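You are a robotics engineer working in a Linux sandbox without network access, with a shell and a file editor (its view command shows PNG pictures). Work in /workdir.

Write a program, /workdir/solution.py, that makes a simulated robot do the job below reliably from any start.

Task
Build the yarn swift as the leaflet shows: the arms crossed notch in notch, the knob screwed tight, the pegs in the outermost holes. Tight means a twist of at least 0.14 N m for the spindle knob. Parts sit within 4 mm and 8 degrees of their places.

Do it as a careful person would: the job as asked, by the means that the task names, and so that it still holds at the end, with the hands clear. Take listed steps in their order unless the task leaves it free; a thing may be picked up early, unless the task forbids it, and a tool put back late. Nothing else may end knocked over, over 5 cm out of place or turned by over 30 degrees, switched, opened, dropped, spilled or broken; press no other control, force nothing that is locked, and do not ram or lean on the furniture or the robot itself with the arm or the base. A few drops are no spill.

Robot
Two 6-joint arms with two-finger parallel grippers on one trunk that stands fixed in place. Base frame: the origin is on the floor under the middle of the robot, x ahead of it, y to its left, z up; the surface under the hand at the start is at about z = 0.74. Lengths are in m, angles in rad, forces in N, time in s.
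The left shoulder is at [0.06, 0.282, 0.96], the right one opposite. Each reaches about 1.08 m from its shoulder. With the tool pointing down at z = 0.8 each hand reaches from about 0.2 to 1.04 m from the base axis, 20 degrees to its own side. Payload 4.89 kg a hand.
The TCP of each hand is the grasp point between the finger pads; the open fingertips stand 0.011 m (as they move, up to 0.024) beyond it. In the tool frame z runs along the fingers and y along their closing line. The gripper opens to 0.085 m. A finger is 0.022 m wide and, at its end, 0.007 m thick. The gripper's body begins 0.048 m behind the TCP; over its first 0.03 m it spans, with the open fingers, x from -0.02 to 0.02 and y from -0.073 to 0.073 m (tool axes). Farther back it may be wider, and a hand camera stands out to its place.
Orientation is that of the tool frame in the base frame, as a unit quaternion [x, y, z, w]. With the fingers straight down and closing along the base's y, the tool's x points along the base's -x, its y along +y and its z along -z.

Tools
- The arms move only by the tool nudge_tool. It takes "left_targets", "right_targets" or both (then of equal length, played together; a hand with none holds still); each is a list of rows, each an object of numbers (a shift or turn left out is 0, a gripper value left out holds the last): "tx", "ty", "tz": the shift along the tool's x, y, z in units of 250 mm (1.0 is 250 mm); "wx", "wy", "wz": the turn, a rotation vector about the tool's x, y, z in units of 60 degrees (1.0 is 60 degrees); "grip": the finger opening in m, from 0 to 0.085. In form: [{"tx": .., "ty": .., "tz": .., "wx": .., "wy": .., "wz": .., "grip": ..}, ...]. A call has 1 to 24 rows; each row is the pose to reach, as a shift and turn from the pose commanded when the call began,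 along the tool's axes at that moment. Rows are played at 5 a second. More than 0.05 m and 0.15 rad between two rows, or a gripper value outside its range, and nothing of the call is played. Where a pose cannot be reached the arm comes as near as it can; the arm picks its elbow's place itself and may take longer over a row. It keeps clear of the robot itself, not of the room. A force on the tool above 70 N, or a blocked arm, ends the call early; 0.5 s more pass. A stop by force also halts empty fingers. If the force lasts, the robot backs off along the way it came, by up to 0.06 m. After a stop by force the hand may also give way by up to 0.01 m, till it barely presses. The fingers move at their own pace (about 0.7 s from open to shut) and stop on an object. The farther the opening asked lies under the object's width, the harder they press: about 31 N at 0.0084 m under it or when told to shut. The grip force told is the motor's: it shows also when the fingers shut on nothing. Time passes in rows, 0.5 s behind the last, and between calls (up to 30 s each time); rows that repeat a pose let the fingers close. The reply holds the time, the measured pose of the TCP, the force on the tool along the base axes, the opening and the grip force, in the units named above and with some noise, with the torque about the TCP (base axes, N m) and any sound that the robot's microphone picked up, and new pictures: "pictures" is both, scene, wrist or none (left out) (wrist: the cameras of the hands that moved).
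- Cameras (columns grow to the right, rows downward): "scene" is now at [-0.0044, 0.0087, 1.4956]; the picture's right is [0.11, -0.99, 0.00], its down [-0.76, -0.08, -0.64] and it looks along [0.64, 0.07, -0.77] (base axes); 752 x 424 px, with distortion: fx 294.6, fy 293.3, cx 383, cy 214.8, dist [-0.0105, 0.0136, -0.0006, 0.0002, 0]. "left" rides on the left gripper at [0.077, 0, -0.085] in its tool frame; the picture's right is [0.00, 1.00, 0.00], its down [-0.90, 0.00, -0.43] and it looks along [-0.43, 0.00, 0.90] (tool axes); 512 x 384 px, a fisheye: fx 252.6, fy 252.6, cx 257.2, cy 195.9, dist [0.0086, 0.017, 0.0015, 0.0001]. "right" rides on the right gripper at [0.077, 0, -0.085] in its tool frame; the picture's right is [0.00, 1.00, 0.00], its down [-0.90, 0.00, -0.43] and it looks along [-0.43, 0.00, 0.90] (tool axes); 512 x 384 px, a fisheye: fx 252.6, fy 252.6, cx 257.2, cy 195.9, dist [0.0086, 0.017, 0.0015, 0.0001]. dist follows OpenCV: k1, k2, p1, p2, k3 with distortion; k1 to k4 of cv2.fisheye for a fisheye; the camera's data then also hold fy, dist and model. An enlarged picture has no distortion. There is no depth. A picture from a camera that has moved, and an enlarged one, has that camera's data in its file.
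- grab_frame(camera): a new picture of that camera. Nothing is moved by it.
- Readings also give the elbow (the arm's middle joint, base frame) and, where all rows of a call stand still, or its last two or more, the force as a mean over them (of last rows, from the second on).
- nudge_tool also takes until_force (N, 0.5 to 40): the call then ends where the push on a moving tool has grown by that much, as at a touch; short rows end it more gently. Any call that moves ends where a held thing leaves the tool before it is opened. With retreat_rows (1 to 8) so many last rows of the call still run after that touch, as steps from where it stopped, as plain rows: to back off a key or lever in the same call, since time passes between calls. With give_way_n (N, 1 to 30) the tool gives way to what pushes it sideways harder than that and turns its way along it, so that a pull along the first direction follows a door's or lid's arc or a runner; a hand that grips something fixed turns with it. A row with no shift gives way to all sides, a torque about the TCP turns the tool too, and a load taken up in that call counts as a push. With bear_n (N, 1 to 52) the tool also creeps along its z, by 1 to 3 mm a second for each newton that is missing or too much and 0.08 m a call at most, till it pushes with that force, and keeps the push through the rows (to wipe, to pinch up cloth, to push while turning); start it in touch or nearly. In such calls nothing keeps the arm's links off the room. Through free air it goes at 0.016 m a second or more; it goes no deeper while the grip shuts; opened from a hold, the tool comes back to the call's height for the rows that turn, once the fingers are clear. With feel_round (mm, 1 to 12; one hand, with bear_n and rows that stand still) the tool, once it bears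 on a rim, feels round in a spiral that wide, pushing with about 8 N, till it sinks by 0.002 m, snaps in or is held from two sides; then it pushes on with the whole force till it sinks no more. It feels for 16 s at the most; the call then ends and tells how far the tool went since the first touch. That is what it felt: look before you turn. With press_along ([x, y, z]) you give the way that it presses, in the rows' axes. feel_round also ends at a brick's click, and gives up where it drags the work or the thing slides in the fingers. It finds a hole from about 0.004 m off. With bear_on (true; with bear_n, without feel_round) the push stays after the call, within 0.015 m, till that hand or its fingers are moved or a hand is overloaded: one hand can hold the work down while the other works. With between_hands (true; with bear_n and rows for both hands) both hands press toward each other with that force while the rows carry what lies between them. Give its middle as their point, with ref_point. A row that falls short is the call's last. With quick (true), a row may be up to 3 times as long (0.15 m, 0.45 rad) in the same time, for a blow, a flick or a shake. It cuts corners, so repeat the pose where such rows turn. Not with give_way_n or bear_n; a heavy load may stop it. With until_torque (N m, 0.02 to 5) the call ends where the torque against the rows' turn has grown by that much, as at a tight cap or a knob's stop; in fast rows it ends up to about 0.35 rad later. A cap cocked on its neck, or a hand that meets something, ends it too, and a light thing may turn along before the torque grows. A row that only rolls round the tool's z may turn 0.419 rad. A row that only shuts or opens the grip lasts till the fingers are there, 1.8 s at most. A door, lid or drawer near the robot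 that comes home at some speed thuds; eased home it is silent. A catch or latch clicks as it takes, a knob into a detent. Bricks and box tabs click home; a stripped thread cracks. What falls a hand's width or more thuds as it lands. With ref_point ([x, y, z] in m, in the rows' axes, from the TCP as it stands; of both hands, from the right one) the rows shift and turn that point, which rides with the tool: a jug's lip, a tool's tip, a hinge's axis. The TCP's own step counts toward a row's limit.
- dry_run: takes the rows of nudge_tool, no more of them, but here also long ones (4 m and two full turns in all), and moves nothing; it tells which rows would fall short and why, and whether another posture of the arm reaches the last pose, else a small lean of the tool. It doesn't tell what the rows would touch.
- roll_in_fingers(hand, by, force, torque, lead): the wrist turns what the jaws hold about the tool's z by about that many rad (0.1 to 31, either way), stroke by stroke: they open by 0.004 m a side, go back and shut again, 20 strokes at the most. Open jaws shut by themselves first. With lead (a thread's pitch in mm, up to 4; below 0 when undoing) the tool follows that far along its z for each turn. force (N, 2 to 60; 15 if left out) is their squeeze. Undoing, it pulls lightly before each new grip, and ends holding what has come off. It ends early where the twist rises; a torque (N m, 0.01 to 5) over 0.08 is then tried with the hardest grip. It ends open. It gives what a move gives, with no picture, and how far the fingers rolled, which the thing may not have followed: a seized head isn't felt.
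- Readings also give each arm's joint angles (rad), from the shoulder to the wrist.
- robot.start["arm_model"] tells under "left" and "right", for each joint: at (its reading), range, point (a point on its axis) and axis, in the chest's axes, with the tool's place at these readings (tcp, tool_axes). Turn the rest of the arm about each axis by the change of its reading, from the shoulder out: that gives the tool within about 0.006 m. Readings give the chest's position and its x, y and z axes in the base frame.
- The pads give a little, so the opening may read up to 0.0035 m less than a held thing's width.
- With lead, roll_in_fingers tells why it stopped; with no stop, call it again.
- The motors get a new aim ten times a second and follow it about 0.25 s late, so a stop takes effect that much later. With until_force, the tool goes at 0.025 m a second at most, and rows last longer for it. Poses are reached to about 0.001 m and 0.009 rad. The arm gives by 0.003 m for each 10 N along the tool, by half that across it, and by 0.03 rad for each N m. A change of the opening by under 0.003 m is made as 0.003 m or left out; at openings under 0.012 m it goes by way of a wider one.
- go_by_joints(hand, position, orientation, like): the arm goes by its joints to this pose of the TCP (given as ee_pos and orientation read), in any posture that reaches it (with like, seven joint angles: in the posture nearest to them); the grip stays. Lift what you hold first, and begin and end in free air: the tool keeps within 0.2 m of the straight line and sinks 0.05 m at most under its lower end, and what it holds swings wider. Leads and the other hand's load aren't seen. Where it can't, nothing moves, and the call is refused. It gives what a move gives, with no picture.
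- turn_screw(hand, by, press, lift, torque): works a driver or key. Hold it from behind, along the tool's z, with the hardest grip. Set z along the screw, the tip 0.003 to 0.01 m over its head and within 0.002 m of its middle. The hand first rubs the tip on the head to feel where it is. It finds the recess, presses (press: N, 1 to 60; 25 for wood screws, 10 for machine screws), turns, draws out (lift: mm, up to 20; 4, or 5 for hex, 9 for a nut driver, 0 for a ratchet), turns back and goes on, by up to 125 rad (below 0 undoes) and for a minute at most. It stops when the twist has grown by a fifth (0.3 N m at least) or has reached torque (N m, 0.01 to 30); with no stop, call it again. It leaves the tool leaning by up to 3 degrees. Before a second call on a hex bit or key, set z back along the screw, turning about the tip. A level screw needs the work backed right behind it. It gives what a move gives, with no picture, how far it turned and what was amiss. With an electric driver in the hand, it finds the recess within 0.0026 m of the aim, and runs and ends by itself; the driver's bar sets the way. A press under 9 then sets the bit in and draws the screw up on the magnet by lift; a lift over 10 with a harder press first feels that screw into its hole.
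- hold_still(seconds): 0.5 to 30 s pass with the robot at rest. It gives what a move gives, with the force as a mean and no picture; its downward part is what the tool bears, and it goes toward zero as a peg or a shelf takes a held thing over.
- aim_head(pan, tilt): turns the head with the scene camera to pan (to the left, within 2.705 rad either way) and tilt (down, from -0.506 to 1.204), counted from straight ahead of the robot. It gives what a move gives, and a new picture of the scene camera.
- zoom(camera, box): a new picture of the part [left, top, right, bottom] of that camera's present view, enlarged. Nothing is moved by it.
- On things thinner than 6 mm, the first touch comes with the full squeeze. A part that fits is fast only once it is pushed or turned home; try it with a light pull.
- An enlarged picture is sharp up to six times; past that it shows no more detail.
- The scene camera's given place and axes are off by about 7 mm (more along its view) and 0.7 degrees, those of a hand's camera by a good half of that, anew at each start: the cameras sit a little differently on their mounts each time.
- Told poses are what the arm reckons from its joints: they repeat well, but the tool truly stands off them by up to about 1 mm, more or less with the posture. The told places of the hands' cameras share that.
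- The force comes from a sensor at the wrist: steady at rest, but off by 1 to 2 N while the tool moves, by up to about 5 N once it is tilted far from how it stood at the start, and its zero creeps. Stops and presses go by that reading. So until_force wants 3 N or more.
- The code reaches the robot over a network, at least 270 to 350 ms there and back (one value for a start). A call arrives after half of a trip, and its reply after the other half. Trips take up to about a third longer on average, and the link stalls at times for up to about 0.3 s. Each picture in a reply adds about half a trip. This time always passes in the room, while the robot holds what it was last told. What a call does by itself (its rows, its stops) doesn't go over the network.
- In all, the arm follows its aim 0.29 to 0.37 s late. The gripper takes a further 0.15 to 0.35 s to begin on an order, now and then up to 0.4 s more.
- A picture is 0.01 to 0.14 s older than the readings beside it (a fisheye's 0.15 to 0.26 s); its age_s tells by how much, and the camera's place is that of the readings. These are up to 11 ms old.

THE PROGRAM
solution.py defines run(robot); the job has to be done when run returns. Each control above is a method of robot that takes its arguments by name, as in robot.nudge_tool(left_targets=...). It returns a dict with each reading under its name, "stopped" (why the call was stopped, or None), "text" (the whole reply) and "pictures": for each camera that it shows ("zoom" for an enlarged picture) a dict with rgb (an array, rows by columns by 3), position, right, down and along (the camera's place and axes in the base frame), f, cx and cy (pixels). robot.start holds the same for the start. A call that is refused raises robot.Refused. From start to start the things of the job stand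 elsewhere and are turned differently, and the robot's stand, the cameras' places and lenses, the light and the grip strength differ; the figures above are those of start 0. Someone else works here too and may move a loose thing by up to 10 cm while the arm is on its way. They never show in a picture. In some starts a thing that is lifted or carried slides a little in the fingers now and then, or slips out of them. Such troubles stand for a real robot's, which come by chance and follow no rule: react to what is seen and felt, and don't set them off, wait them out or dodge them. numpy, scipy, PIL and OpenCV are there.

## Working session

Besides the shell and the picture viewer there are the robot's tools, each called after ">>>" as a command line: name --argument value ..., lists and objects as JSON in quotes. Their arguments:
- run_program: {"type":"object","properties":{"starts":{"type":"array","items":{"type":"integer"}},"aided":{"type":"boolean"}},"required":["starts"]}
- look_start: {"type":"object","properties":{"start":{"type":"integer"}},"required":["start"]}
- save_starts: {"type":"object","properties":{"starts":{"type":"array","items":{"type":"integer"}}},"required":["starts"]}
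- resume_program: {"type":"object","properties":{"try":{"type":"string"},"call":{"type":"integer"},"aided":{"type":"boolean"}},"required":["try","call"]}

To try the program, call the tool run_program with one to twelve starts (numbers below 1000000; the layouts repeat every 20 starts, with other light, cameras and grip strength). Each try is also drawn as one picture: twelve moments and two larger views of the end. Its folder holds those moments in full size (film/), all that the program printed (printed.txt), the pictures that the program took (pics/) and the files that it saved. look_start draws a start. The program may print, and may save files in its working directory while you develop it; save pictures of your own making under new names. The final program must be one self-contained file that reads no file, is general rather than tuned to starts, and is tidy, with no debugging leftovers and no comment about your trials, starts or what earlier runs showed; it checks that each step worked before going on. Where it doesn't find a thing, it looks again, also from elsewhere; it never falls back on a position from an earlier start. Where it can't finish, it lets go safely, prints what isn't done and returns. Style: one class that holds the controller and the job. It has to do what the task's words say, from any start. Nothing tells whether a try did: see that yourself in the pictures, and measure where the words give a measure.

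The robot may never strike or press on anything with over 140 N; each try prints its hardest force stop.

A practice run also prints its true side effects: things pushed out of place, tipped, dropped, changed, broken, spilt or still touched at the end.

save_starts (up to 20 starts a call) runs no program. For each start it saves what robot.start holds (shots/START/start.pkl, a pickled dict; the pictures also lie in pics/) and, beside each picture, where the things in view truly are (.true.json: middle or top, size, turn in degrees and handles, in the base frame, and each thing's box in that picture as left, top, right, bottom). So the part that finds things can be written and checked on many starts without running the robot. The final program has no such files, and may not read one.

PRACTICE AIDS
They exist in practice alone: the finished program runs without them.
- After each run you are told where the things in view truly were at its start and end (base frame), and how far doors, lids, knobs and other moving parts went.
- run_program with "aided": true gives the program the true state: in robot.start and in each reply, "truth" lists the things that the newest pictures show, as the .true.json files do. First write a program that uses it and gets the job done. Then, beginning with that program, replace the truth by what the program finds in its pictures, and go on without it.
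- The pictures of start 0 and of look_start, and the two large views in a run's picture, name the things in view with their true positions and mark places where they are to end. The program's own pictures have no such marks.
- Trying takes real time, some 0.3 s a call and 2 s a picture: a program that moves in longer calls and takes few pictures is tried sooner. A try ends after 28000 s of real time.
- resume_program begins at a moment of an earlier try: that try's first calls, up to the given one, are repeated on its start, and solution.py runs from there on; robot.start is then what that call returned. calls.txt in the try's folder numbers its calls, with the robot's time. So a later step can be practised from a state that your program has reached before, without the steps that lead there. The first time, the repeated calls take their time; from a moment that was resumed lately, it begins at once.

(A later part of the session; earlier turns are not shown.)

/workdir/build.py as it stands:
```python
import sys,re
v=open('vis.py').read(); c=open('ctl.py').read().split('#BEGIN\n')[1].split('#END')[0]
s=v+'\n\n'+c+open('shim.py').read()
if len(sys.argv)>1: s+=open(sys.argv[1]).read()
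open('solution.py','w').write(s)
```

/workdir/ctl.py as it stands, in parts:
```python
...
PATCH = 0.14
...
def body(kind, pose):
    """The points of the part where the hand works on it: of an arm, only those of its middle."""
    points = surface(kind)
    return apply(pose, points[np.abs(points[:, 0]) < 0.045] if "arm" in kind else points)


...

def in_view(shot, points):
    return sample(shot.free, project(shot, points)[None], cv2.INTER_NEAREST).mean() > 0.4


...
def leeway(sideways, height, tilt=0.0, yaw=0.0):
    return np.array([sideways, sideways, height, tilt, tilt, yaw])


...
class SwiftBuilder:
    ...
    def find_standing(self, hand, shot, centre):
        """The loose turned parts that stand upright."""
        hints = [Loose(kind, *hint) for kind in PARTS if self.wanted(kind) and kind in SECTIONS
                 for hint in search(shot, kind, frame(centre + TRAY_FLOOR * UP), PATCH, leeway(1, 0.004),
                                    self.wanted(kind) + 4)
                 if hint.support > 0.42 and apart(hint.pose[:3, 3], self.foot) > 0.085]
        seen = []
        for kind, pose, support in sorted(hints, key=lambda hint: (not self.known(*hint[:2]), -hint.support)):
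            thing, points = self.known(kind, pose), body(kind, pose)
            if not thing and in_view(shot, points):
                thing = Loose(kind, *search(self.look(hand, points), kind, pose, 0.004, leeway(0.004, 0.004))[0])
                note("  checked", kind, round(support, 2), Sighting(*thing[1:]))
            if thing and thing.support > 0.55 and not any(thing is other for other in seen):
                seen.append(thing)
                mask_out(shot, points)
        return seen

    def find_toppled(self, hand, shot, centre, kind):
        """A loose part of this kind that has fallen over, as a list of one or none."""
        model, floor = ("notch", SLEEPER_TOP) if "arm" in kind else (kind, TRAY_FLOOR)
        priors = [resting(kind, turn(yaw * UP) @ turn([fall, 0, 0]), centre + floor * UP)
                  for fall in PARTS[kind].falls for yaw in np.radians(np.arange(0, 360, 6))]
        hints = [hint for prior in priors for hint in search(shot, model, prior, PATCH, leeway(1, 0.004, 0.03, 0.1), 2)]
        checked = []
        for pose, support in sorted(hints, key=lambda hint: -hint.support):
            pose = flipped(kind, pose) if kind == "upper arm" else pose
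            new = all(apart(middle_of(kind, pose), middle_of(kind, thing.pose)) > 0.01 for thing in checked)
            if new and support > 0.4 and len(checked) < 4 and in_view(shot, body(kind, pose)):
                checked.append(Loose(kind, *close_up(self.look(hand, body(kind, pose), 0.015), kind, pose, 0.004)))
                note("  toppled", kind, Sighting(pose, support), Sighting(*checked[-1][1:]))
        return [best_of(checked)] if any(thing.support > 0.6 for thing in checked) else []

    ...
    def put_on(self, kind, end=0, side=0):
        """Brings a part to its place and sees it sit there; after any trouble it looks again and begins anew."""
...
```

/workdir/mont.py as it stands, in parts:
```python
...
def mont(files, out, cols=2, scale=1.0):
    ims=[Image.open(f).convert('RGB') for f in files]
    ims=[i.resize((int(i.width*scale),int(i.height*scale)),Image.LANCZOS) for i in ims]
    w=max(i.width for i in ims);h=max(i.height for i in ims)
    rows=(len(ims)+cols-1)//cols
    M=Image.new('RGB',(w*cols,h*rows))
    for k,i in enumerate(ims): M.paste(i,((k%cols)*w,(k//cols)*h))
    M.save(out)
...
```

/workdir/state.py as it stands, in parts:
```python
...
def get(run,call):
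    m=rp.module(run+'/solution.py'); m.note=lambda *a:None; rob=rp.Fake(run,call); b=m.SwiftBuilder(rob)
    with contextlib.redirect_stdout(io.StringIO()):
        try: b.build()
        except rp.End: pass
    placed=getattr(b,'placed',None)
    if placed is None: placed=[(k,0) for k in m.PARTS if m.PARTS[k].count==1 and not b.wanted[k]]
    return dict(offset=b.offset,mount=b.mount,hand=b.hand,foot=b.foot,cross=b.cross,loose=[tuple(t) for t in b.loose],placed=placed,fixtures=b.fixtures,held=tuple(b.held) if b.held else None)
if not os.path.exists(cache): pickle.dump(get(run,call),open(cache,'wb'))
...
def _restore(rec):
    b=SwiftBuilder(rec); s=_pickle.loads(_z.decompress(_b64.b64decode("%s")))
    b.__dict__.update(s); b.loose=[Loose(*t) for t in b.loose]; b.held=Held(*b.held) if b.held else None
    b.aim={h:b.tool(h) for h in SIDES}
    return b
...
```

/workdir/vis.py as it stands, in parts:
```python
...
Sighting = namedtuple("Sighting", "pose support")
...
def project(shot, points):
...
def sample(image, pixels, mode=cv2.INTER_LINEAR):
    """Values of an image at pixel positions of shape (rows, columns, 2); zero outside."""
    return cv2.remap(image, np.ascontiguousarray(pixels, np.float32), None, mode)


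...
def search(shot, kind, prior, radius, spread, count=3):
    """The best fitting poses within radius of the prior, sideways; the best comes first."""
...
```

View /workdir/tmp/a.png

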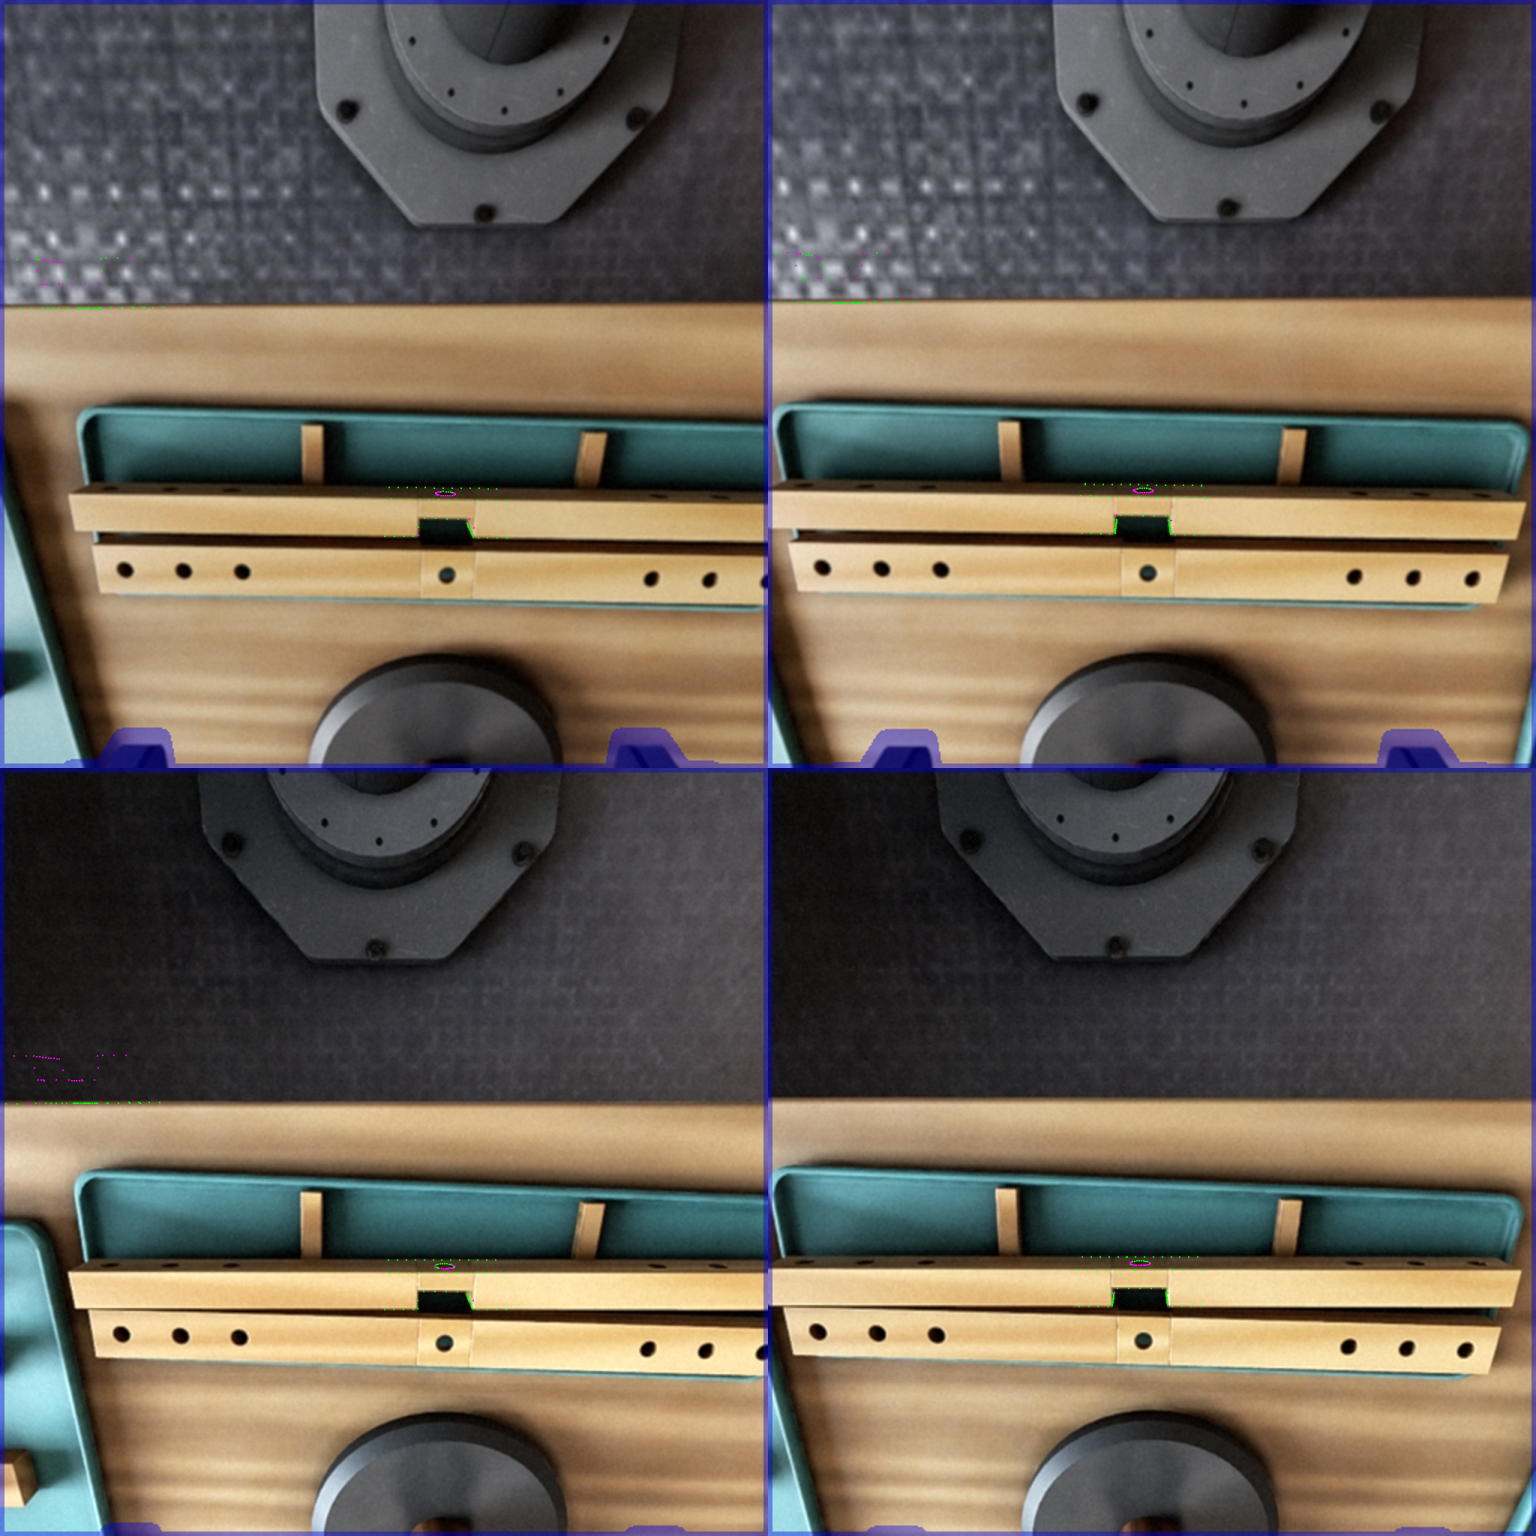

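```bash
cd /workdir && python3 - <<'EOF'
s=open('ctl.py').read()
def rep(a,b):
    global s
    assert s.count(a)==1,(s.count(a),a); s=s.replace(a,b)
rep('''def in_view(shot, points):
    return sample(shot.free, project(shot, points)[None], cv2.INTER_NEAREST).mean() > 0.4
''','''def share_in_view(shot, points):
    return sample(shot.free, project(shot, points)[None], cv2.INTER_NEAREST).mean()
''')
rep("if not thing and in_view(shot, points):","if not thing and share_in_view(shot, points) > 0.4:")
rep('''        hints = [hint for prior in priors for hint in search(shot, model, prior, PATCH, leeway(1, 0.004, 0.03, 0.1), 2)]
        checked = []
        for pose, support in sorted(hints, key=lambda hint: -hint.support):
''','''        hints = [Sighting(pose, support * share_in_view(shot, body(kind, pose))) for prior in priors
                 for pose, support in search(shot, model, prior, PATCH, leeway(1, 0.004, 0.03, 0.1))]
        checked = []
        for pose, support in sorted(hints, key=lambda hint: -hint.support):
''')
rep(" and len(checked) < 4 and in_view(shot, body(kind, pose)):"," and len(checked) < 4:")
open('ctl.py','w').write(s)
EOF
cat > b1.py <<'EOF'
def _body(b):
    b.held=None
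    b.put_on("lower arm"); b.put_on("upper arm")
EOF
python3 state.py 009_start7 101 b1.py; sed -n 98,104p runs/009_start7/calls.txt | cut -c1-120
```

```text
98 206.1 s nudge_tool
99 209.0 s nudge_tool
100 211.0 s nudge_tool
101 212.7 s nudge_tool
102 214.8 s nudge_tool
103 219.6 s nudge_tool
104 220.0 s zoom
```

>>> resume_program --try "009_start7" --call 101

```text
start 7: the program crashed; ended at 218 s after 1 calls; force stops 0; side effects: none; picture: runs/012_start7/film.png
truly, at the start (base frame, m): swift foot middle [0.61, -0.112, 0.797], turned -90.0 degrees; spindle column middle [0.459, 0.181, 0.767], turned -87.0 degrees; thrust ring middle [0.453, 0.281, 0.749], turned -87.0 degrees; nylon collar middle [0.505, -0.516, 0.749], turned 70.0 degrees; swift arm middle [0.42, -0.111, 0.762], turned -92.0 degrees; swift arm middle [0.47, -0.112, 0.762], turned -92.0 degrees; swift peg middle [0.543, 0.281, 0.791], turned -87.0 degrees; yarn roller middle [0.623, 0.286, 0.772], turned -87.0 degrees; swift peg middle [0.548, 0.191, 0.791], turned -87.0 degrees; yarn roller middle [0.628, 0.196, 0.772], turned -87.0 degrees; swift peg middle [0.543, -0.409, 0.791], turned -87.0 degrees; yarn roller middle [0.465, -0.438, 0.772], turned -106.0 degrees; swift peg middle [0.547, -0.499, 0.791], turned -87.0 degrees; yarn roller middle [0.44, -0.385, 0.772], turned 13.0 degrees; spindle knob middle [0.452, -0.553, 0.757], turned 107.0 degrees; swift peg tray middle [0.545, -0.454, 0.751], turned -87.0 degrees
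truly, at the end (base frame, m): swift foot middle [0.61, -0.112, 0.797], turned -90.0 degrees; spindle column middle [0.61, -0.111, 0.784], turned -83.0 degrees; thrust ring middle [0.61, -0.112, 0.811], turned -87.0 degrees; nylon collar middle [0.505, -0.516, 0.749], turned 70.0 degrees; swift arm middle [0.438, -0.115, 0.766], turned -91.0 degrees; swift arm middle [0.47, -0.112, 0.762], turned -91.0 degrees; swift peg middle [0.543, 0.281, 0.791], turned -87.0 degrees; yarn roller middle [0.623, 0.286, 0.772], turned -87.0 degrees; swift peg middle [0.548, 0.191, 0.791], turned -87.0 degrees; yarn roller middle [0.628, 0.196, 0.772], turned -87.0 degrees; swift peg middle [0.543, -0.409, 0.791], turned -87.0 degrees; yarn roller middle [0.465, -0.438, 0.772], turned -106.0 degrees; swift peg middle [0.547, -0.499, 0.791], turned -87.0 degrees; yarn roller middle [0.44, -0.385, 0.772], turned 13.0 degrees; spindle knob middle [0.452, -0.553, 0.757], turned 107.0 degrees; swift arm tray middle [0.445, -0.112, 0.746], turned -92.0 degrees
real 3 cpu 1
Traceback (most recent call last):
  File "solution.py", line 1279, in run
    _run(rec)
    ~~~~^^^^^
  File "solution.py", line 1291, in _run
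    _body(_restore(rec))
    ~~~~~^^^^^^^^^^^^^^^
  File "solution.py", line 1294, in _body
    b.put_on("lower arm"); b.put_on("upper arm")
    ~~~~~~~~^^^^^^^^^^^^^
  File "solution.py", line 1134, in put_on
    taken = there or self.locate(kind, side)
                     ~~~~~~~~~~~^^^^^^^^^^^^
  File "solution.py", line 884, in locate
    seen = [thing for thing in self.survey(point, [kind], toppled=True) if thing.kind == kind]
                               ~~~~~~~~~~~^^^^^^^^^^^^^^^^^^^^^^^^^^^^^
  File "solution.py", line 834, in survey
    shot = self.look(hand, centre + corners_of([(-PATCH, -PATCH, 0), (PATCH, PATCH, 0)]), 0.015)
  File "solution.py", line 682, in look
    lens = self.robot.start["pictures"][hand]
           ~~~~~~~~~~~~~~~~~~~~~~~~~~~~^^^^^^
KeyError: 'left'
```

```bash
cd /workdir && python3 - <<'EOF'
s=open('state.py').read()
s=s.replace("held=tuple(b.held) if b.held else None)","held=tuple(b.held) if b.held else None,lens={h:{k:v for k,v in rob.start['pictures'][h].items() if k!='rgb'} for h in ('left','right')})")
s=s.replace("    b.aim={h","    rec.start['pictures']={h:dict(p,rgb=np.zeros((384,512,3),np.uint8)) for h,p in s['lens'].items()}\n    b.aim={h")
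open('state.py','w').write(s)
EOF
rm tmp/state_*.pkl; python3 state.py 009_start7 101 b1.py
```

```text
(no output)
```

>>> resume_program --try "009_start7" --call 101

```text
start 7: the program ran to its end; ended at 364 s after 52 calls; force stops 0; side effects: none; picture: runs/013_start7/film.png
truly, at the start (base frame, m): swift foot middle [0.61, -0.112, 0.797], turned -90.0 degrees; spindle column middle [0.459, 0.181, 0.767], turned -87.0 degrees; thrust ring middle [0.453, 0.281, 0.749], turned -87.0 degrees; nylon collar middle [0.505, -0.516, 0.749], turned 70.0 degrees; swift arm middle [0.42, -0.111, 0.762], turned -92.0 degrees; swift arm middle [0.47, -0.112, 0.762], turned -92.0 degrees; swift peg middle [0.543, 0.281, 0.791], turned -87.0 degrees; yarn roller middle [0.623, 0.286, 0.772], turned -87.0 degrees; swift peg middle [0.548, 0.191, 0.791], turned -87.0 degrees; yarn roller middle [0.628, 0.196, 0.772], turned -87.0 degrees; swift peg middle [0.543, -0.409, 0.791], turned -87.0 degrees; yarn roller middle [0.465, -0.438, 0.772], turned -106.0 degrees; swift peg middle [0.547, -0.499, 0.791], turned -87.0 degrees; yarn roller middle [0.44, -0.385, 0.772], turned 13.0 degrees; spindle knob middle [0.452, -0.553, 0.757], turned 107.0 degrees; swift peg tray middle [0.545, -0.454, 0.751], turned -87.0 degrees
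truly, at the end (base frame, m): swift foot middle [0.61, -0.112, 0.797], turned -90.0 degrees; spindle column middle [0.61, -0.111, 0.784], turned -83.0 degrees; thrust ring middle [0.61, -0.112, 0.811], turned -87.0 degrees; nylon collar middle [0.505, -0.516, 0.749], turned 70.0 degrees; swift arm middle [0.61, -0.112, 0.824], turned 90.0 degrees; swift arm middle [0.61, -0.112, 0.824], turned 0.0 degrees; swift peg middle [0.543, 0.281, 0.791], turned -87.0 degrees; yarn roller middle [0.623, 0.286, 0.772], turned -87.0 degrees; swift peg middle [0.548, 0.191, 0.791], turned -87.0 degrees; yarn roller middle [0.628, 0.196, 0.772], turned -87.0 degrees; swift peg middle [0.543, -0.409, 0.791], turned -87.0 degrees; yarn roller middle [0.465, -0.438, 0.772], turned -106.0 degrees; swift peg middle [0.547, -0.499, 0.791], turned -87.0 degrees; yarn roller middle [0.44, -0.385, 0.772], turned 13.0 degrees; spindle knob middle [0.452, -0.553, 0.757], turned 107.0 degrees; yarn swift leaflet middle [0.884, -0.094, 0.873], turned -89.0 degrees
d collar 0.45 <[ 476.6  -112.05  745.79] ax [-0.  0.] h 0.0 s 0.35>
#5   toppled lower arm <[ 429.05 -115.02  767.08] ax [999.83 -18.28] h 89.0 s 0.80> <[ 428.95 -115.2   768.46] ax [999.56 -29.41] h 88.3 s 0.83>
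#6   toppled lower arm <[ 347.42 -233.09  765.59] ax [-999.63   -6.04] h -89.7 s 0.70> <[ 346.84 -231.36  758.3 ] ax [-999.5    -0.15] h -90.0 s 0.70>
#7   toppled lower arm <[ 347.15 -203.03  765.69] ax [-999.54  -11.59] h -89.3 s 0.68> <[ 346.94 -202.24  765.2 ] ax [-999.47   -0.68] h -90.0 s 0.68>
#8   toppled lower arm <[ 347.42 -242.68  765.79] ax [-999.65   -2.  ] h -89.9 s 0.65> <[ 346.75 -236.47  756.45] ax [-999.5    -0.58] h -90.0 s 0.70>
#8 grasp lower arm yaw -92.0 tilt 0.0 (0.018, 0.01038888888888889) (np.True_, np.True_, np.float64(-0.009398116429116364)) 0.002291199263536478
#11 pick lower arm <[ 429.75 -114.32  767.7 ] ax [999.71 -17.04] h 89.0 s 0.90> [ 0.81  0.87 -0.76]
#14 gripped 0.0181 [0.3, -0.4, 0.9] [-0.2  -0.25 -0.25  4.12  0.01  2.63]
#17 in hand lower arm <[ 590.97    3.78 1067.42] ax [ 892.66 -450.55] h 63.2 s 0.81> change [-0.36 -2.77 -0.42 15.44 -6.87 -6.44] open 0.0181
#18 grasp lower arm yaw 63.0 tilt 0.0 (0.026, 0.003888888888888889) (np.True_, np.True_, np.float64(0.006709106403099077)) 0.012
#23 gripped 0.0259 [-0.2, 0.3, 0.8] [-0.09  0.31  0.02  2.89  0.43 -3.51]
#30 in hand lower arm <[ 639.62 -111.95  873.06] ax [ 0.99 -1.13] h -89.8 s 0.80> change [-0.09  0.18 -0.67 -1.31 -1.34  4.75] open 0.0259
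#30 target tip <[ 609.69 -111.96  853.73] ax [-0. -0.] h -0.0 s 0.83> [-0.03 -0.18  0.01]
#32 inserted -0.013937684320119992 [0.7, -0.4, 0.8] [0.08, 0.09, 0.01]
#35 sits lower arm <[ 609.68 -112.06  815.92] ax [-0.86  7.86] h -90.0 s 0.73> [-0.03 -0.28  1.2 ]
#38 grasp upper arm yaw -92.0 tilt 0.0 (0.026, 0.003888888888888889) (np.True_, np.True_, np.float64(0.006811482427538035)) 0.012
#41 pick upper arm <[ 470.17 -112.51  753.16] ax [-0. -0.] h 88.8 s 0.97> [0.15 0.11 0.78]
#44 gripped 0.0259 [-0.3, -0.5, 0.9] [ 0.2   0.14 -0.37  1.46  4.23 -0.53]
#47 in hand upper arm <[609.33 -81.86 872.69] ax [3.7  1.35] h 179.7 s 0.86> change [ 0.13  0.22 -1.03  2.86 -2.06 -1.18] open 0.0259
#47 target tip <[ 609.67 -112.1   853.73] ax [ 0. -0.] h 0.0 s 0.71> [-0.05 -0.32  0.01]
#47 lower <[ 609.52 -112.26  814.8 ] ax [-1.43 -1.9 ] h -89.9 s 0.78>
#49 inserted -0.5288688878040126 [-0.1, -0.5, 0.9] [0.05, 0.01, 0.02]
#52 sits upper arm <[ 609.32 -111.87  815.45] ax [-6.92 -0.92] h 0.2 s 0.78> [-0.4  -0.09  0.73]
real 212 cpu 38
```

```bash
cd /workdir && head -8 runs/013_start7/printed.txt | cut -c1-200; ls runs/013_start7/pics | head -40 | tr '\n' ' '; python3 - <<'EOF'
import glob,mont
fs=sorted(glob.glob('/workdir/runs/013_start7/pics/*zoom.png'))[2:10]
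mont.mont(fs,'/workdir/tmp/a.png',4,0.7)
EOF
```

```text
#3   checked collar 0.45 <[ 476.6  -112.05  745.79] ax [-0.  0.] h 0.0 s 0.35>
#5   toppled lower arm <[ 429.05 -115.02  767.08] ax [999.83 -18.28] h 89.0 s 0.80> <[ 428.95 -115.2   768.46] ax [999.56 -29.41] h 88.3 s 0.83>
#6   toppled lower arm <[ 347.42 -233.09  765.59] ax [-999.63   -6.04] h -89.7 s 0.70> <[ 346.84 -231.36  758.3 ] ax [-999.5    -0.15] h -90.0 s 0.70>
#7   toppled lower arm <[ 347.15 -203.03  765.69] ax [-999.54  -11.59] h -89.3 s 0.68> <[ 346.94 -202.24  765.2 ] ax [-999.47   -0.68] h -90.0 s 0.68>
#8   toppled lower arm <[ 347.42 -242.68  765.79] ax [-999.65   -2.  ] h -89.9 s 0.65> <[ 346.75 -236.47  756.45] ax [-999.5    -0.58] h -90.0 s 0.70>
#8 grasp lower arm yaw -92.0 tilt 0.0 (0.018, 0.01038888888888889) (np.True_, np.True_, np.float64(-0.009398116429116364)) 0.002291199263536478
#11 pick lower arm <[ 429.75 -114.32  767.7 ] ax [999.71 -17.04] h 89.0 s 0.90> [ 0.81  0.87 -0.76]
#14 gripped 0.0181 [0.3, -0.4, 0.9] [-0.2  -0.25 -0.25  4.12  0.01  2.63]
131_zoom.json 131_zoom.png 132_zoom.json 132_zoom.png 133_left.json 133_left.png 134_zoom.json 134_zoom.png 136_zoom.json 136_zoom.png 137_zoom.json 137_zoom.png 138_zoom.json 138_zoom.png 141_zoom.json 141_zoom.png 148_zoom.json 148_zoom.png 164_zoom.json 164_zoom.png 169_zoom.json 169_zoom.png 172_zoom.json 172_zoom.png 173_right.json 173_right.png 176_zoom.json 176_zoom.png 183_zoom.json 183_zoom.png 188_zoom.json 188_zoom.png 
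```

View /workdir/runs/013_start7/film.png

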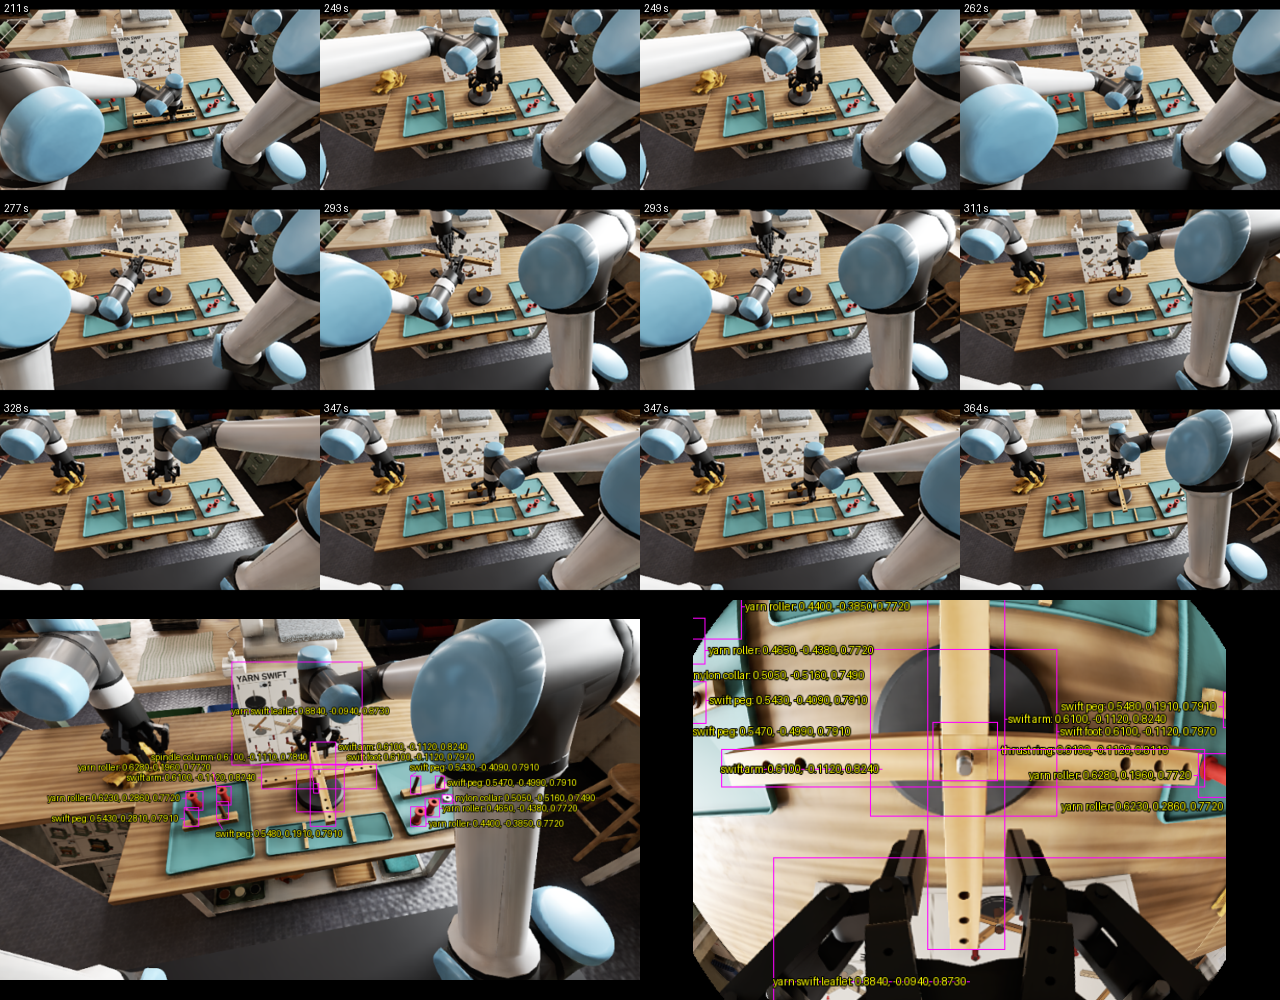

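View /workdir/tmp/a.png

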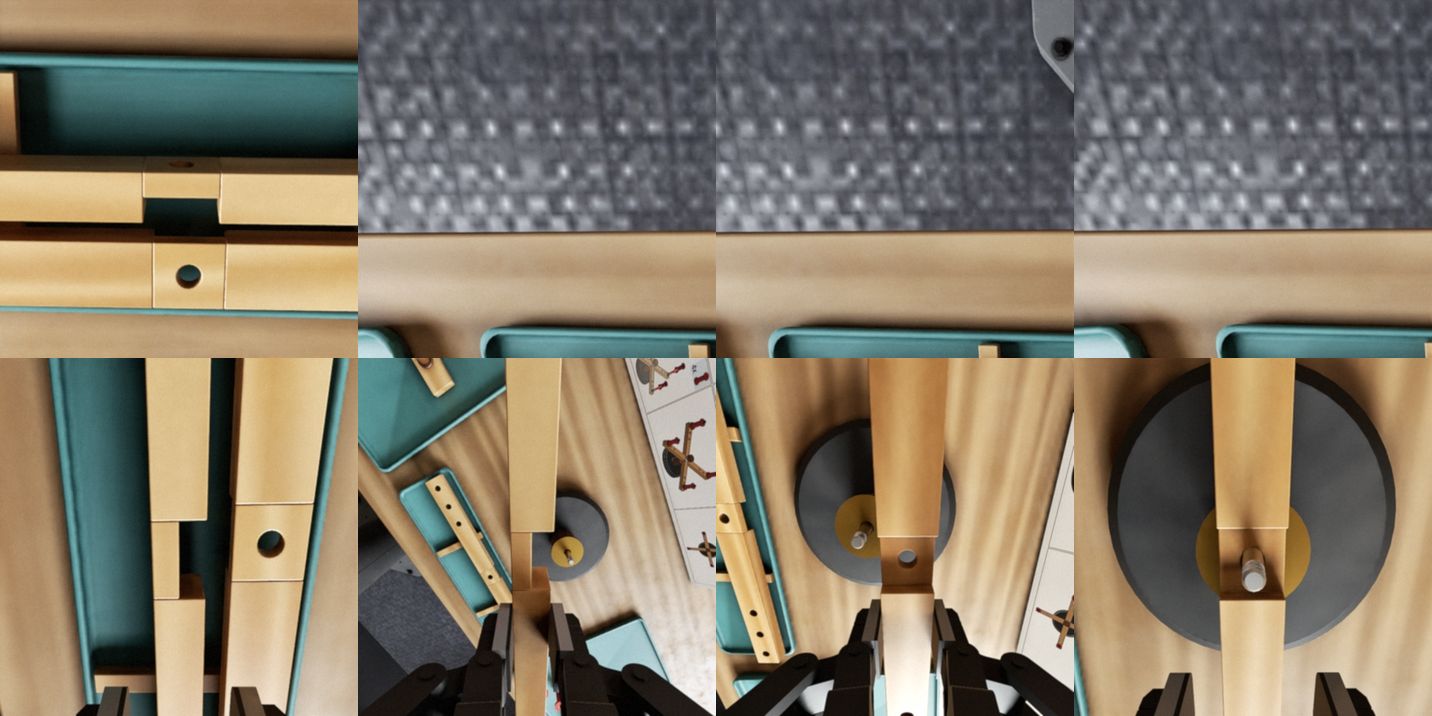

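```bash
cd /workdir && wc -l vis.py ctl.py build.py shim.py && cat vis.py
```

```text
  283 vis.py
  960 ctl.py
    5 build.py
   41 shim.py
 1289 total
from collections import namedtuple
from functools import lru_cache, partial
from itertools import combinations

import cv2
import numpy as np
from scipy.optimize import least_squares
from scipy.spatial.transform import Rotation

MM = 0.001
UP = np.array([0.0, 0.0, 1.0])

# Half sections of the turned parts: (radius, height) in mm.
SECTIONS = {
    "foot": [(0, 0), (80, 0), (80, 14), (72, 22), (4, 22), (4, 101), (4, 112.5), (3, 114), (0, 114)],
    "tip": [(0, -13), (4, -13), (4, -1.5), (3, 0), (0, 0)],
    "hole": [(0, 0), (4.3, 0)],
    "column": [(6.5, 0), (20, 0), (20, 45), (6.5, 45), (4.5, 43), (4.5, 2)],
    "ring": [(5.5, 0), (24, 0), (24, 8), (5.5, 8), (4.5, 7), (4.5, 1)],
    "collar": [(5.5, 0), (14, 0), (14, 8), (5.5, 8), (4.5, 7), (4.5, 1)],
    "knob": [(5.5, 0), (12, 0), (12, 6), (18, 6), (18, 15), (17, 20), (0, 24), (0, 16), (4, 16), (4, 1.5)],
    "peg": [(0, 0), (3, 0), (4, 1.5), (4, 16), (10, 16), (10, 22), (6, 22), (6, 86), (4, 88), (0, 88)],
    "roller": [(8, 0), (16, 0), (16, 5), (10.5, 5), (10.5, 49), (16, 49), (16, 54), (8, 54), (6.5, 52.5), (6.5, 1.5)],
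}
ARM_HALF_LENGTH, ARM_HALF_WIDTH, ARM_HEIGHT, NOTCH_HALF = 0.18, 0.013, 0.018, 0.0134
ARM_HOLES = np.array([-0.165, -0.135, -0.105, 0.105, 0.135, 0.165])
# Short stretches of an arm: the arm, the stretch's origin on it, and how far it reaches either way.
STRETCHES = {
    "arm end": ("upper arm", np.array([ARM_HOLES[-1], 0, ARM_HEIGHT]), 0.04),
    "notch": ("lower arm", np.zeros(3), 0.03),
}

Shot = namedtuple("Shot", "rgb tensor field free camera focal centre bend")
Sighting = namedtuple("Sighting", "pose support")


def frame(position=(0, 0, 0), rotation=np.eye(3)):
    pose = np.eye(4)
    pose[:3, :3], pose[:3, 3] = rotation, position
    return pose


def turn(vector):
    return Rotation.from_rotvec(vector).as_matrix()


def apply(pose, points):
    return np.asarray(points) @ pose[:3, :3].T + pose[:3, 3]


def unit(vectors):
    return vectors / np.maximum(np.linalg.norm(vectors, axis=-1, keepdims=True), 1e-12)


def stepped(pose, step):
    """The pose shifted by step[:3] and turned about its own origin by step[3:], in base axes."""
    return frame(pose[:3, 3] + step[:3], turn(step[3:]) @ pose[:3, :3])


def project(shot, points):
    local = (points - shot.camera[:3, 3]) @ shot.camera[:3, :3]
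    if shot.bend is None:
        scale = 1 / np.maximum(local[..., 2], 1e-3)
    else:
        radius = np.maximum(np.hypot(local[..., 0], local[..., 1]), 1e-9)
        angle = np.arctan2(radius, local[..., 2])
        scale = angle * np.polyval([*shot.bend[::-1], 1], angle ** 2) / radius
    return local[..., :2] * scale[..., None] * shot.focal + shot.centre


def sample(image, pixels, mode=cv2.INTER_LINEAR):
    """Values of an image at pixel positions of shape (rows, columns, 2); zero outside."""
    return cv2.remap(image, np.ascontiguousarray(pixels, np.float32), None, mode)


def edge_maps(rgb):
    """The colour structure tensor, and the edge direction (doubled angle) weighted by its clarity."""
    lab = cv2.GaussianBlur(cv2.cvtColor(rgb.astype(np.float32) / 255, cv2.COLOR_RGB2Lab), (0, 0), 0.9)
    across, along = (cv2.Scharr(lab, -1, *order, scale=1 / 32) for order in ((1, 0), (0, 1)))
    tensor = np.dstack([(across ** 2).sum(2), (across * along).sum(2), (along ** 2).sum(2)])
    energy = tensor[..., 0] + tensor[..., 2]
    floor = 3 * np.percentile(energy, 40) + 0.5
    field = np.dstack([tensor[..., 0] - tensor[..., 2], 2 * tensor[..., 1]]) / (energy + floor)[..., None]
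    return tensor, field.astype(np.float32)


def shrunk(shot, factor):
    rgb = cv2.resize(shot.rgb, None, fx=1 / factor, fy=1 / factor, interpolation=cv2.INTER_AREA)
    free = cv2.resize(shot.free, rgb.shape[1::-1], interpolation=cv2.INTER_NEAREST)
    return Shot(rgb, *edge_maps(rgb), free, shot.camera, shot.focal / factor,
                (shot.centre + 0.5) / factor - 0.5, shot.bend)


@lru_cache(None)
def section_mask(kind):
    """The inside of a turned part in tenths of a millimetre, a little shrunk so that grazing rays pass."""
    corners = np.round(np.array(SECTIONS[kind]) * 10 + [0, 300]).astype(np.int32)
    mask = np.zeros(corners.max(0)[::-1] + 10, np.uint8)
    cv2.fillPoly(mask, [corners], 1)
    return cv2.erode(mask, np.ones((5, 5), np.uint8))


def inside(kind, points):
    if kind in SECTIONS:
        place = np.stack([np.hypot(points[..., 0], points[..., 1]), points[..., 2] + 0.03], -1) * 1e4
        return sample(section_mask(kind), place, cv2.INTER_NEAREST) > 0
    x, y, z = np.moveaxis(np.abs(points - [0, 0, ARM_HEIGHT / 2]), -1, 0) + 0.2 * MM
    toward_notch = (points[..., 2] - ARM_HEIGHT / 2) * (1 if kind == "lower arm" else -1)
    notch = (x < NOTCH_HALF + 0.4 * MM) & (toward_notch > -0.2 * MM)
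    return (x < ARM_HALF_LENGTH) & (y < ARM_HALF_WIDTH) & (z < ARM_HEIGHT / 2) & ~notch


def circle(radius, centre, spacing):
    angles = np.linspace(0, 2 * np.pi, int(np.clip(2 * np.pi * radius / spacing, 12, 120)), endpoint=False)
    outward = np.c_[np.cos(angles), np.sin(angles), 0 * angles]
    return centre + radius * outward, np.cross(UP, outward)


def line(start, end, spacing):
    start, end = np.array(start, float), np.array(end, float)
    count = int(np.clip(np.linalg.norm(end - start) / spacing, 1, 120))
    share = (np.arange(count)[:, None] + 0.5) / count
    return start + share * (end - start), np.tile(unit(end - start), (count, 1))


def turned_edges(kind, eye, spacing):
    corners = np.array(SECTIONS[kind]) * MM
    for (r0, z0), (r1, z1) in zip(corners, np.roll(corners, -1, 0)):
        if r0 > 0:
            yield circle(r0, [0, 0, z0], spacing)
        if z1 > z0:
            cosine = (r0 + (r1 - r0) / (z1 - z0) * (eye[2] - z0)) / max(np.hypot(*eye[:2]), 1e-6)
            for side in (-1, 1) if abs(cosine) < 1 else ():
                angle = np.arctan2(eye[1], eye[0]) + side * np.arccos(cosine)
                outward = np.array([np.cos(angle), np.sin(angle), 0])
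                yield line(r0 * outward + z0 * UP, r1 * outward + z1 * UP, spacing)


def arm_edges(kind, spacing):
    flat, notched = (0, ARM_HEIGHT) if kind == "lower arm" else (ARM_HEIGHT, 0)
    half = [(ARM_HALF_LENGTH, flat), (ARM_HALF_LENGTH, notched), (NOTCH_HALF, notched), (NOTCH_HALF, ARM_HEIGHT / 2)]
    side = half + [(-x, z) for x, z in half[::-1]]
    for (x0, z0), (x1, z1) in zip(side, side[1:] + side[:1]):
        yield line((x0, -ARM_HALF_WIDTH, z0), (x0, ARM_HALF_WIDTH, z0), spacing)
        for y in (-ARM_HALF_WIDTH, ARM_HALF_WIDTH):
            yield line((x0, y, z0), (x1, y, z1), 2 * spacing)
    for x in ARM_HOLES:
        for z in (flat, notched):
            yield circle(4.3 * MM, [x, 0, z], spacing / 2)
    for z in (flat, ARM_HEIGHT / 2):
        yield circle(4.8 * MM, [0, 0, z], spacing / 2)


def outline(shot, kind, pose, gap=3.0):
    """Points about gap pixels apart on the part's edges that face the camera, and their tangents (base frame)."""
    spacing = gap * np.linalg.norm(pose[:3, 3] - shot.camera[:3, 3]) / shot.focal[0]
    kind, origin, reach = STRETCHES.get(kind, (kind, np.zeros(3), np.inf))
    pose = pose @ frame(-origin)
    eye = apply(np.linalg.inv(pose), shot.camera[:3, 3])
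    pieces = turned_edges(kind, eye, spacing) if kind in SECTIONS else arm_edges(kind, spacing)
    points, tangents = (np.vstack(part) for part in zip(*pieces))
    near = np.abs(points[:, 0] - origin[0]) < reach
    points, tangents = points[near], tangents[near]
    march = np.geomspace(0.6 * MM, 0.11, 48)
    seen = ~inside(kind, points[:, None] + march[:, None] * unit(eye - points)[:, None]).any(1)
    return apply(pose, points[seen]), tangents[seen] @ pose[:3, :3].T


def image_edges(shot, points, tangents):
    """Pixels and unit normals of edge points, and which of them lie in the usable part of the picture."""
    pixels = project(shot, points)
    along = unit(project(shot, points + 1e-4 * tangents) - pixels)
    usable = sample(shot.free, pixels[None], cv2.INTER_NEAREST)[0] > 0
    return pixels, np.c_[-along[:, 1], along[:, 0]], usable


def doubled(normals):
    return np.c_[normals[:, 0] ** 2 - normals[:, 1] ** 2, 2 * normals[:, 0] * normals[:, 1]]


def nearest_edges(shot, pixels, normals, window):
    """For each point the offset along its normal to the likeliest edge, and how clear that edge is."""
    offsets = np.arange(-window - 1, window + 1.1, 0.5)
    places = pixels[:, None] + offsets[:, None] * normals[:, None]
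    weights = np.c_[normals[:, 0] ** 2, 2 * normals[:, 0] * normals[:, 1], normals[:, 1] ** 2]
    strength = np.sqrt(np.maximum((sample(shot.tensor, places, cv2.INTER_CUBIC) * weights[:, None]).sum(2), 0))
    clarity = (sample(shot.field, places) * doubled(normals)[:, None]).sum(2)[:, 1:-1]
    before, here, after = strength[:, :-2], strength[:, 1:-1], strength[:, 2:]
    clarity = np.where((here > before) & (here >= after), np.maximum(clarity, 0), 0)
    best = np.arange(len(pixels)), (clarity * here ** 0.3 * np.exp(-0.5 * (offsets[1:-1] / window) ** 2)).argmax(1)
    shift = 0.25 * (after[best] - before[best]) / np.maximum(2 * here[best] - before[best] - after[best], 1e-6)
    return offsets[1:-1][best[1]] + np.clip(shift, -0.25, 0.25), clarity[best]


def match(shot, kind, pose, window):
    """Model points, the picture's edge pixels that belong to them, their normals and their clarity."""
    points, tangents = outline(shot, kind, pose)
    pixels, normals, usable = image_edges(shot, points, tangents)
    if usable.sum() < 12:
        return None
    offsets, clarity = nearest_edges(shot, pixels[usable], normals[usable], window)
    return points[usable], pixels[usable] + offsets[:, None] * normals[usable], normals[usable], clarity


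def fit(shot, kind, prior, spread, start=None, windows=(5, 3, 2, 1.5)):
    """Refines a pose on the edges; spread says how far each of its six values may lie from the prior."""
    step = np.zeros(6) if start is None else np.array(start, float)
    for window in windows:
        pose = stepped(prior, step)
        found = match(shot, kind, pose, window)
        if found is None:
            return Sighting(pose, 0.0)
        points, targets, normals, clarity = found
        pixels = project(shot, points)
        misses = ((targets - pixels) * normals).sum(1)
        pull = np.stack([((project(shot, points + 1e-5 * axis) - pixels) * normals).sum(1) * 1e5
                         for axis in np.eye(3)], 1)
        slopes = np.c_[pull, np.cross(points - pose[:3, 3], pull)]
        stiffness = np.diag(1 / np.maximum(spread, 1e-6) ** 2)
        change = np.zeros(6)
        for scale in (window, window / 2, window / 3, window / 4):
            weights = clarity / (1 + ((misses - slopes @ change) / scale) ** 2) ** 2 * min(1, 60 / len(points))
            change = np.linalg.solve((slopes.T * weights) @ slopes + stiffness,
                                     (slopes.T * weights) @ misses - stiffness @ step)
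        step += change
    support = np.mean((np.abs(misses - slopes @ change) < 1.0) & (clarity > 0.4))
    return Sighting(stepped(prior, step), float(support))


def scan(shot, kind, pose, shifts):
    """How well the part's edges lie on the picture's for each shift of the pose."""
    points, tangents = outline(shot, kind, pose, gap=4.0)
    _, normals, _ = image_edges(shot, points, tangents)
    keep = np.unique(np.linspace(0, len(points) - 1, 110).astype(int))
    pixels = project(shot, points[keep] + shifts[:, None])
    usable = sample(shot.free, pixels, cv2.INTER_NEAREST) > 0
    response = np.einsum("spk,pk->sp", sample(shot.field, pixels), doubled(normals[keep]))
    return (response * usable).sum(1) / np.maximum(usable.sum(1), 0.4 * len(keep))


def peaks(shot, kind, prior, radius, count):
    """The sideways shifts of the prior, up to radius, at which the part's edges lie best on the picture's."""
    pitch = 1.5 * np.linalg.norm(prior[:3, 3] - shot.camera[:3, 3]) / shot.focal[0]
    steps = np.arange(-int(radius / pitch), int(radius / pitch) + 1) * pitch
    scores = np.zeros((len(steps), len(steps)), np.float32)
    cells = np.array_split(np.arange(len(steps)), int(np.ceil(2 * radius / 0.05)))
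    for rows in cells:
        for columns in cells:
            shifts = np.stack(np.meshgrid(steps[rows], steps[columns], [0], indexing="ij"), -1).reshape(-1, 3)
            middle = shifts.mean(0)
            scores[np.ix_(rows, columns)] = scan(shot, kind, frame(middle) @ prior,
                                                 shifts - middle).reshape(len(rows), -1)
    tops = np.argwhere(scores == cv2.dilate(scores, np.ones((7, 7), np.uint8)))
    return np.array([[*steps[top], 0] for top in sorted(tops, key=lambda top: -scores[tuple(top)])[:count]])


def search(shot, kind, prior, radius, spread, count=3):
    """The best fitting poses within radius of the prior, sideways; the best comes first."""
    pixel = np.linalg.norm(prior[:3, 3] - shot.camera[:3, 3]) / shot.focal[0]
    factor = int(np.clip(round(np.clip(radius / 100, 0.6 * MM, 1.1 * MM) / pixel), 1, 6))
    coarse = shrunk(shot, factor) if factor > 1 else shot
    found = []
    for shift in peaks(coarse, kind, prior, radius, count):
        seen = fit(coarse, kind, prior, spread, np.r_[shift, 0, 0, 0], (3, 2, 1.5))
        if factor > 1:
            step = np.r_[seen.pose[:3, 3] - prior[:3, 3],
                         Rotation.from_matrix(seen.pose[:3, :3] @ prior[:3, :3].T).as_rotvec()]
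            seen = fit(shot, kind, prior, spread, step, (factor + 1, 3, 2, 1.5))
        found.append(seen)
    return sorted(found, key=lambda seen: -seen.support)


def arms_by_holes(shot, centre):
    """Rough poses of the arms around centre (a point at about the height of their tops), from their rows of holes."""
    holes = centre + peaks(shot, "hole", frame(centre), 0.3, 60)
    eye, poses = shot.camera[:3, 3], []
    for first, second in combinations(holes, 2):
        scale = 2 * ARM_HOLES[-1] / np.linalg.norm(first - second)
        row = (first + second) / 2 + ARM_HOLES[:, None] * unit(first - second) / scale
        if abs(scale - 1) < 0.09 and np.sum(np.linalg.norm(row[:, None] - holes, axis=2).min(1) < 0.0035) >= 5:
            middle = eye + scale * (row.mean(0) - eye) - ARM_HEIGHT * UP
            poses.append(frame(middle, turn(np.arctan2(*(first - second)[1::-1]) * UP)))
    return poses
```

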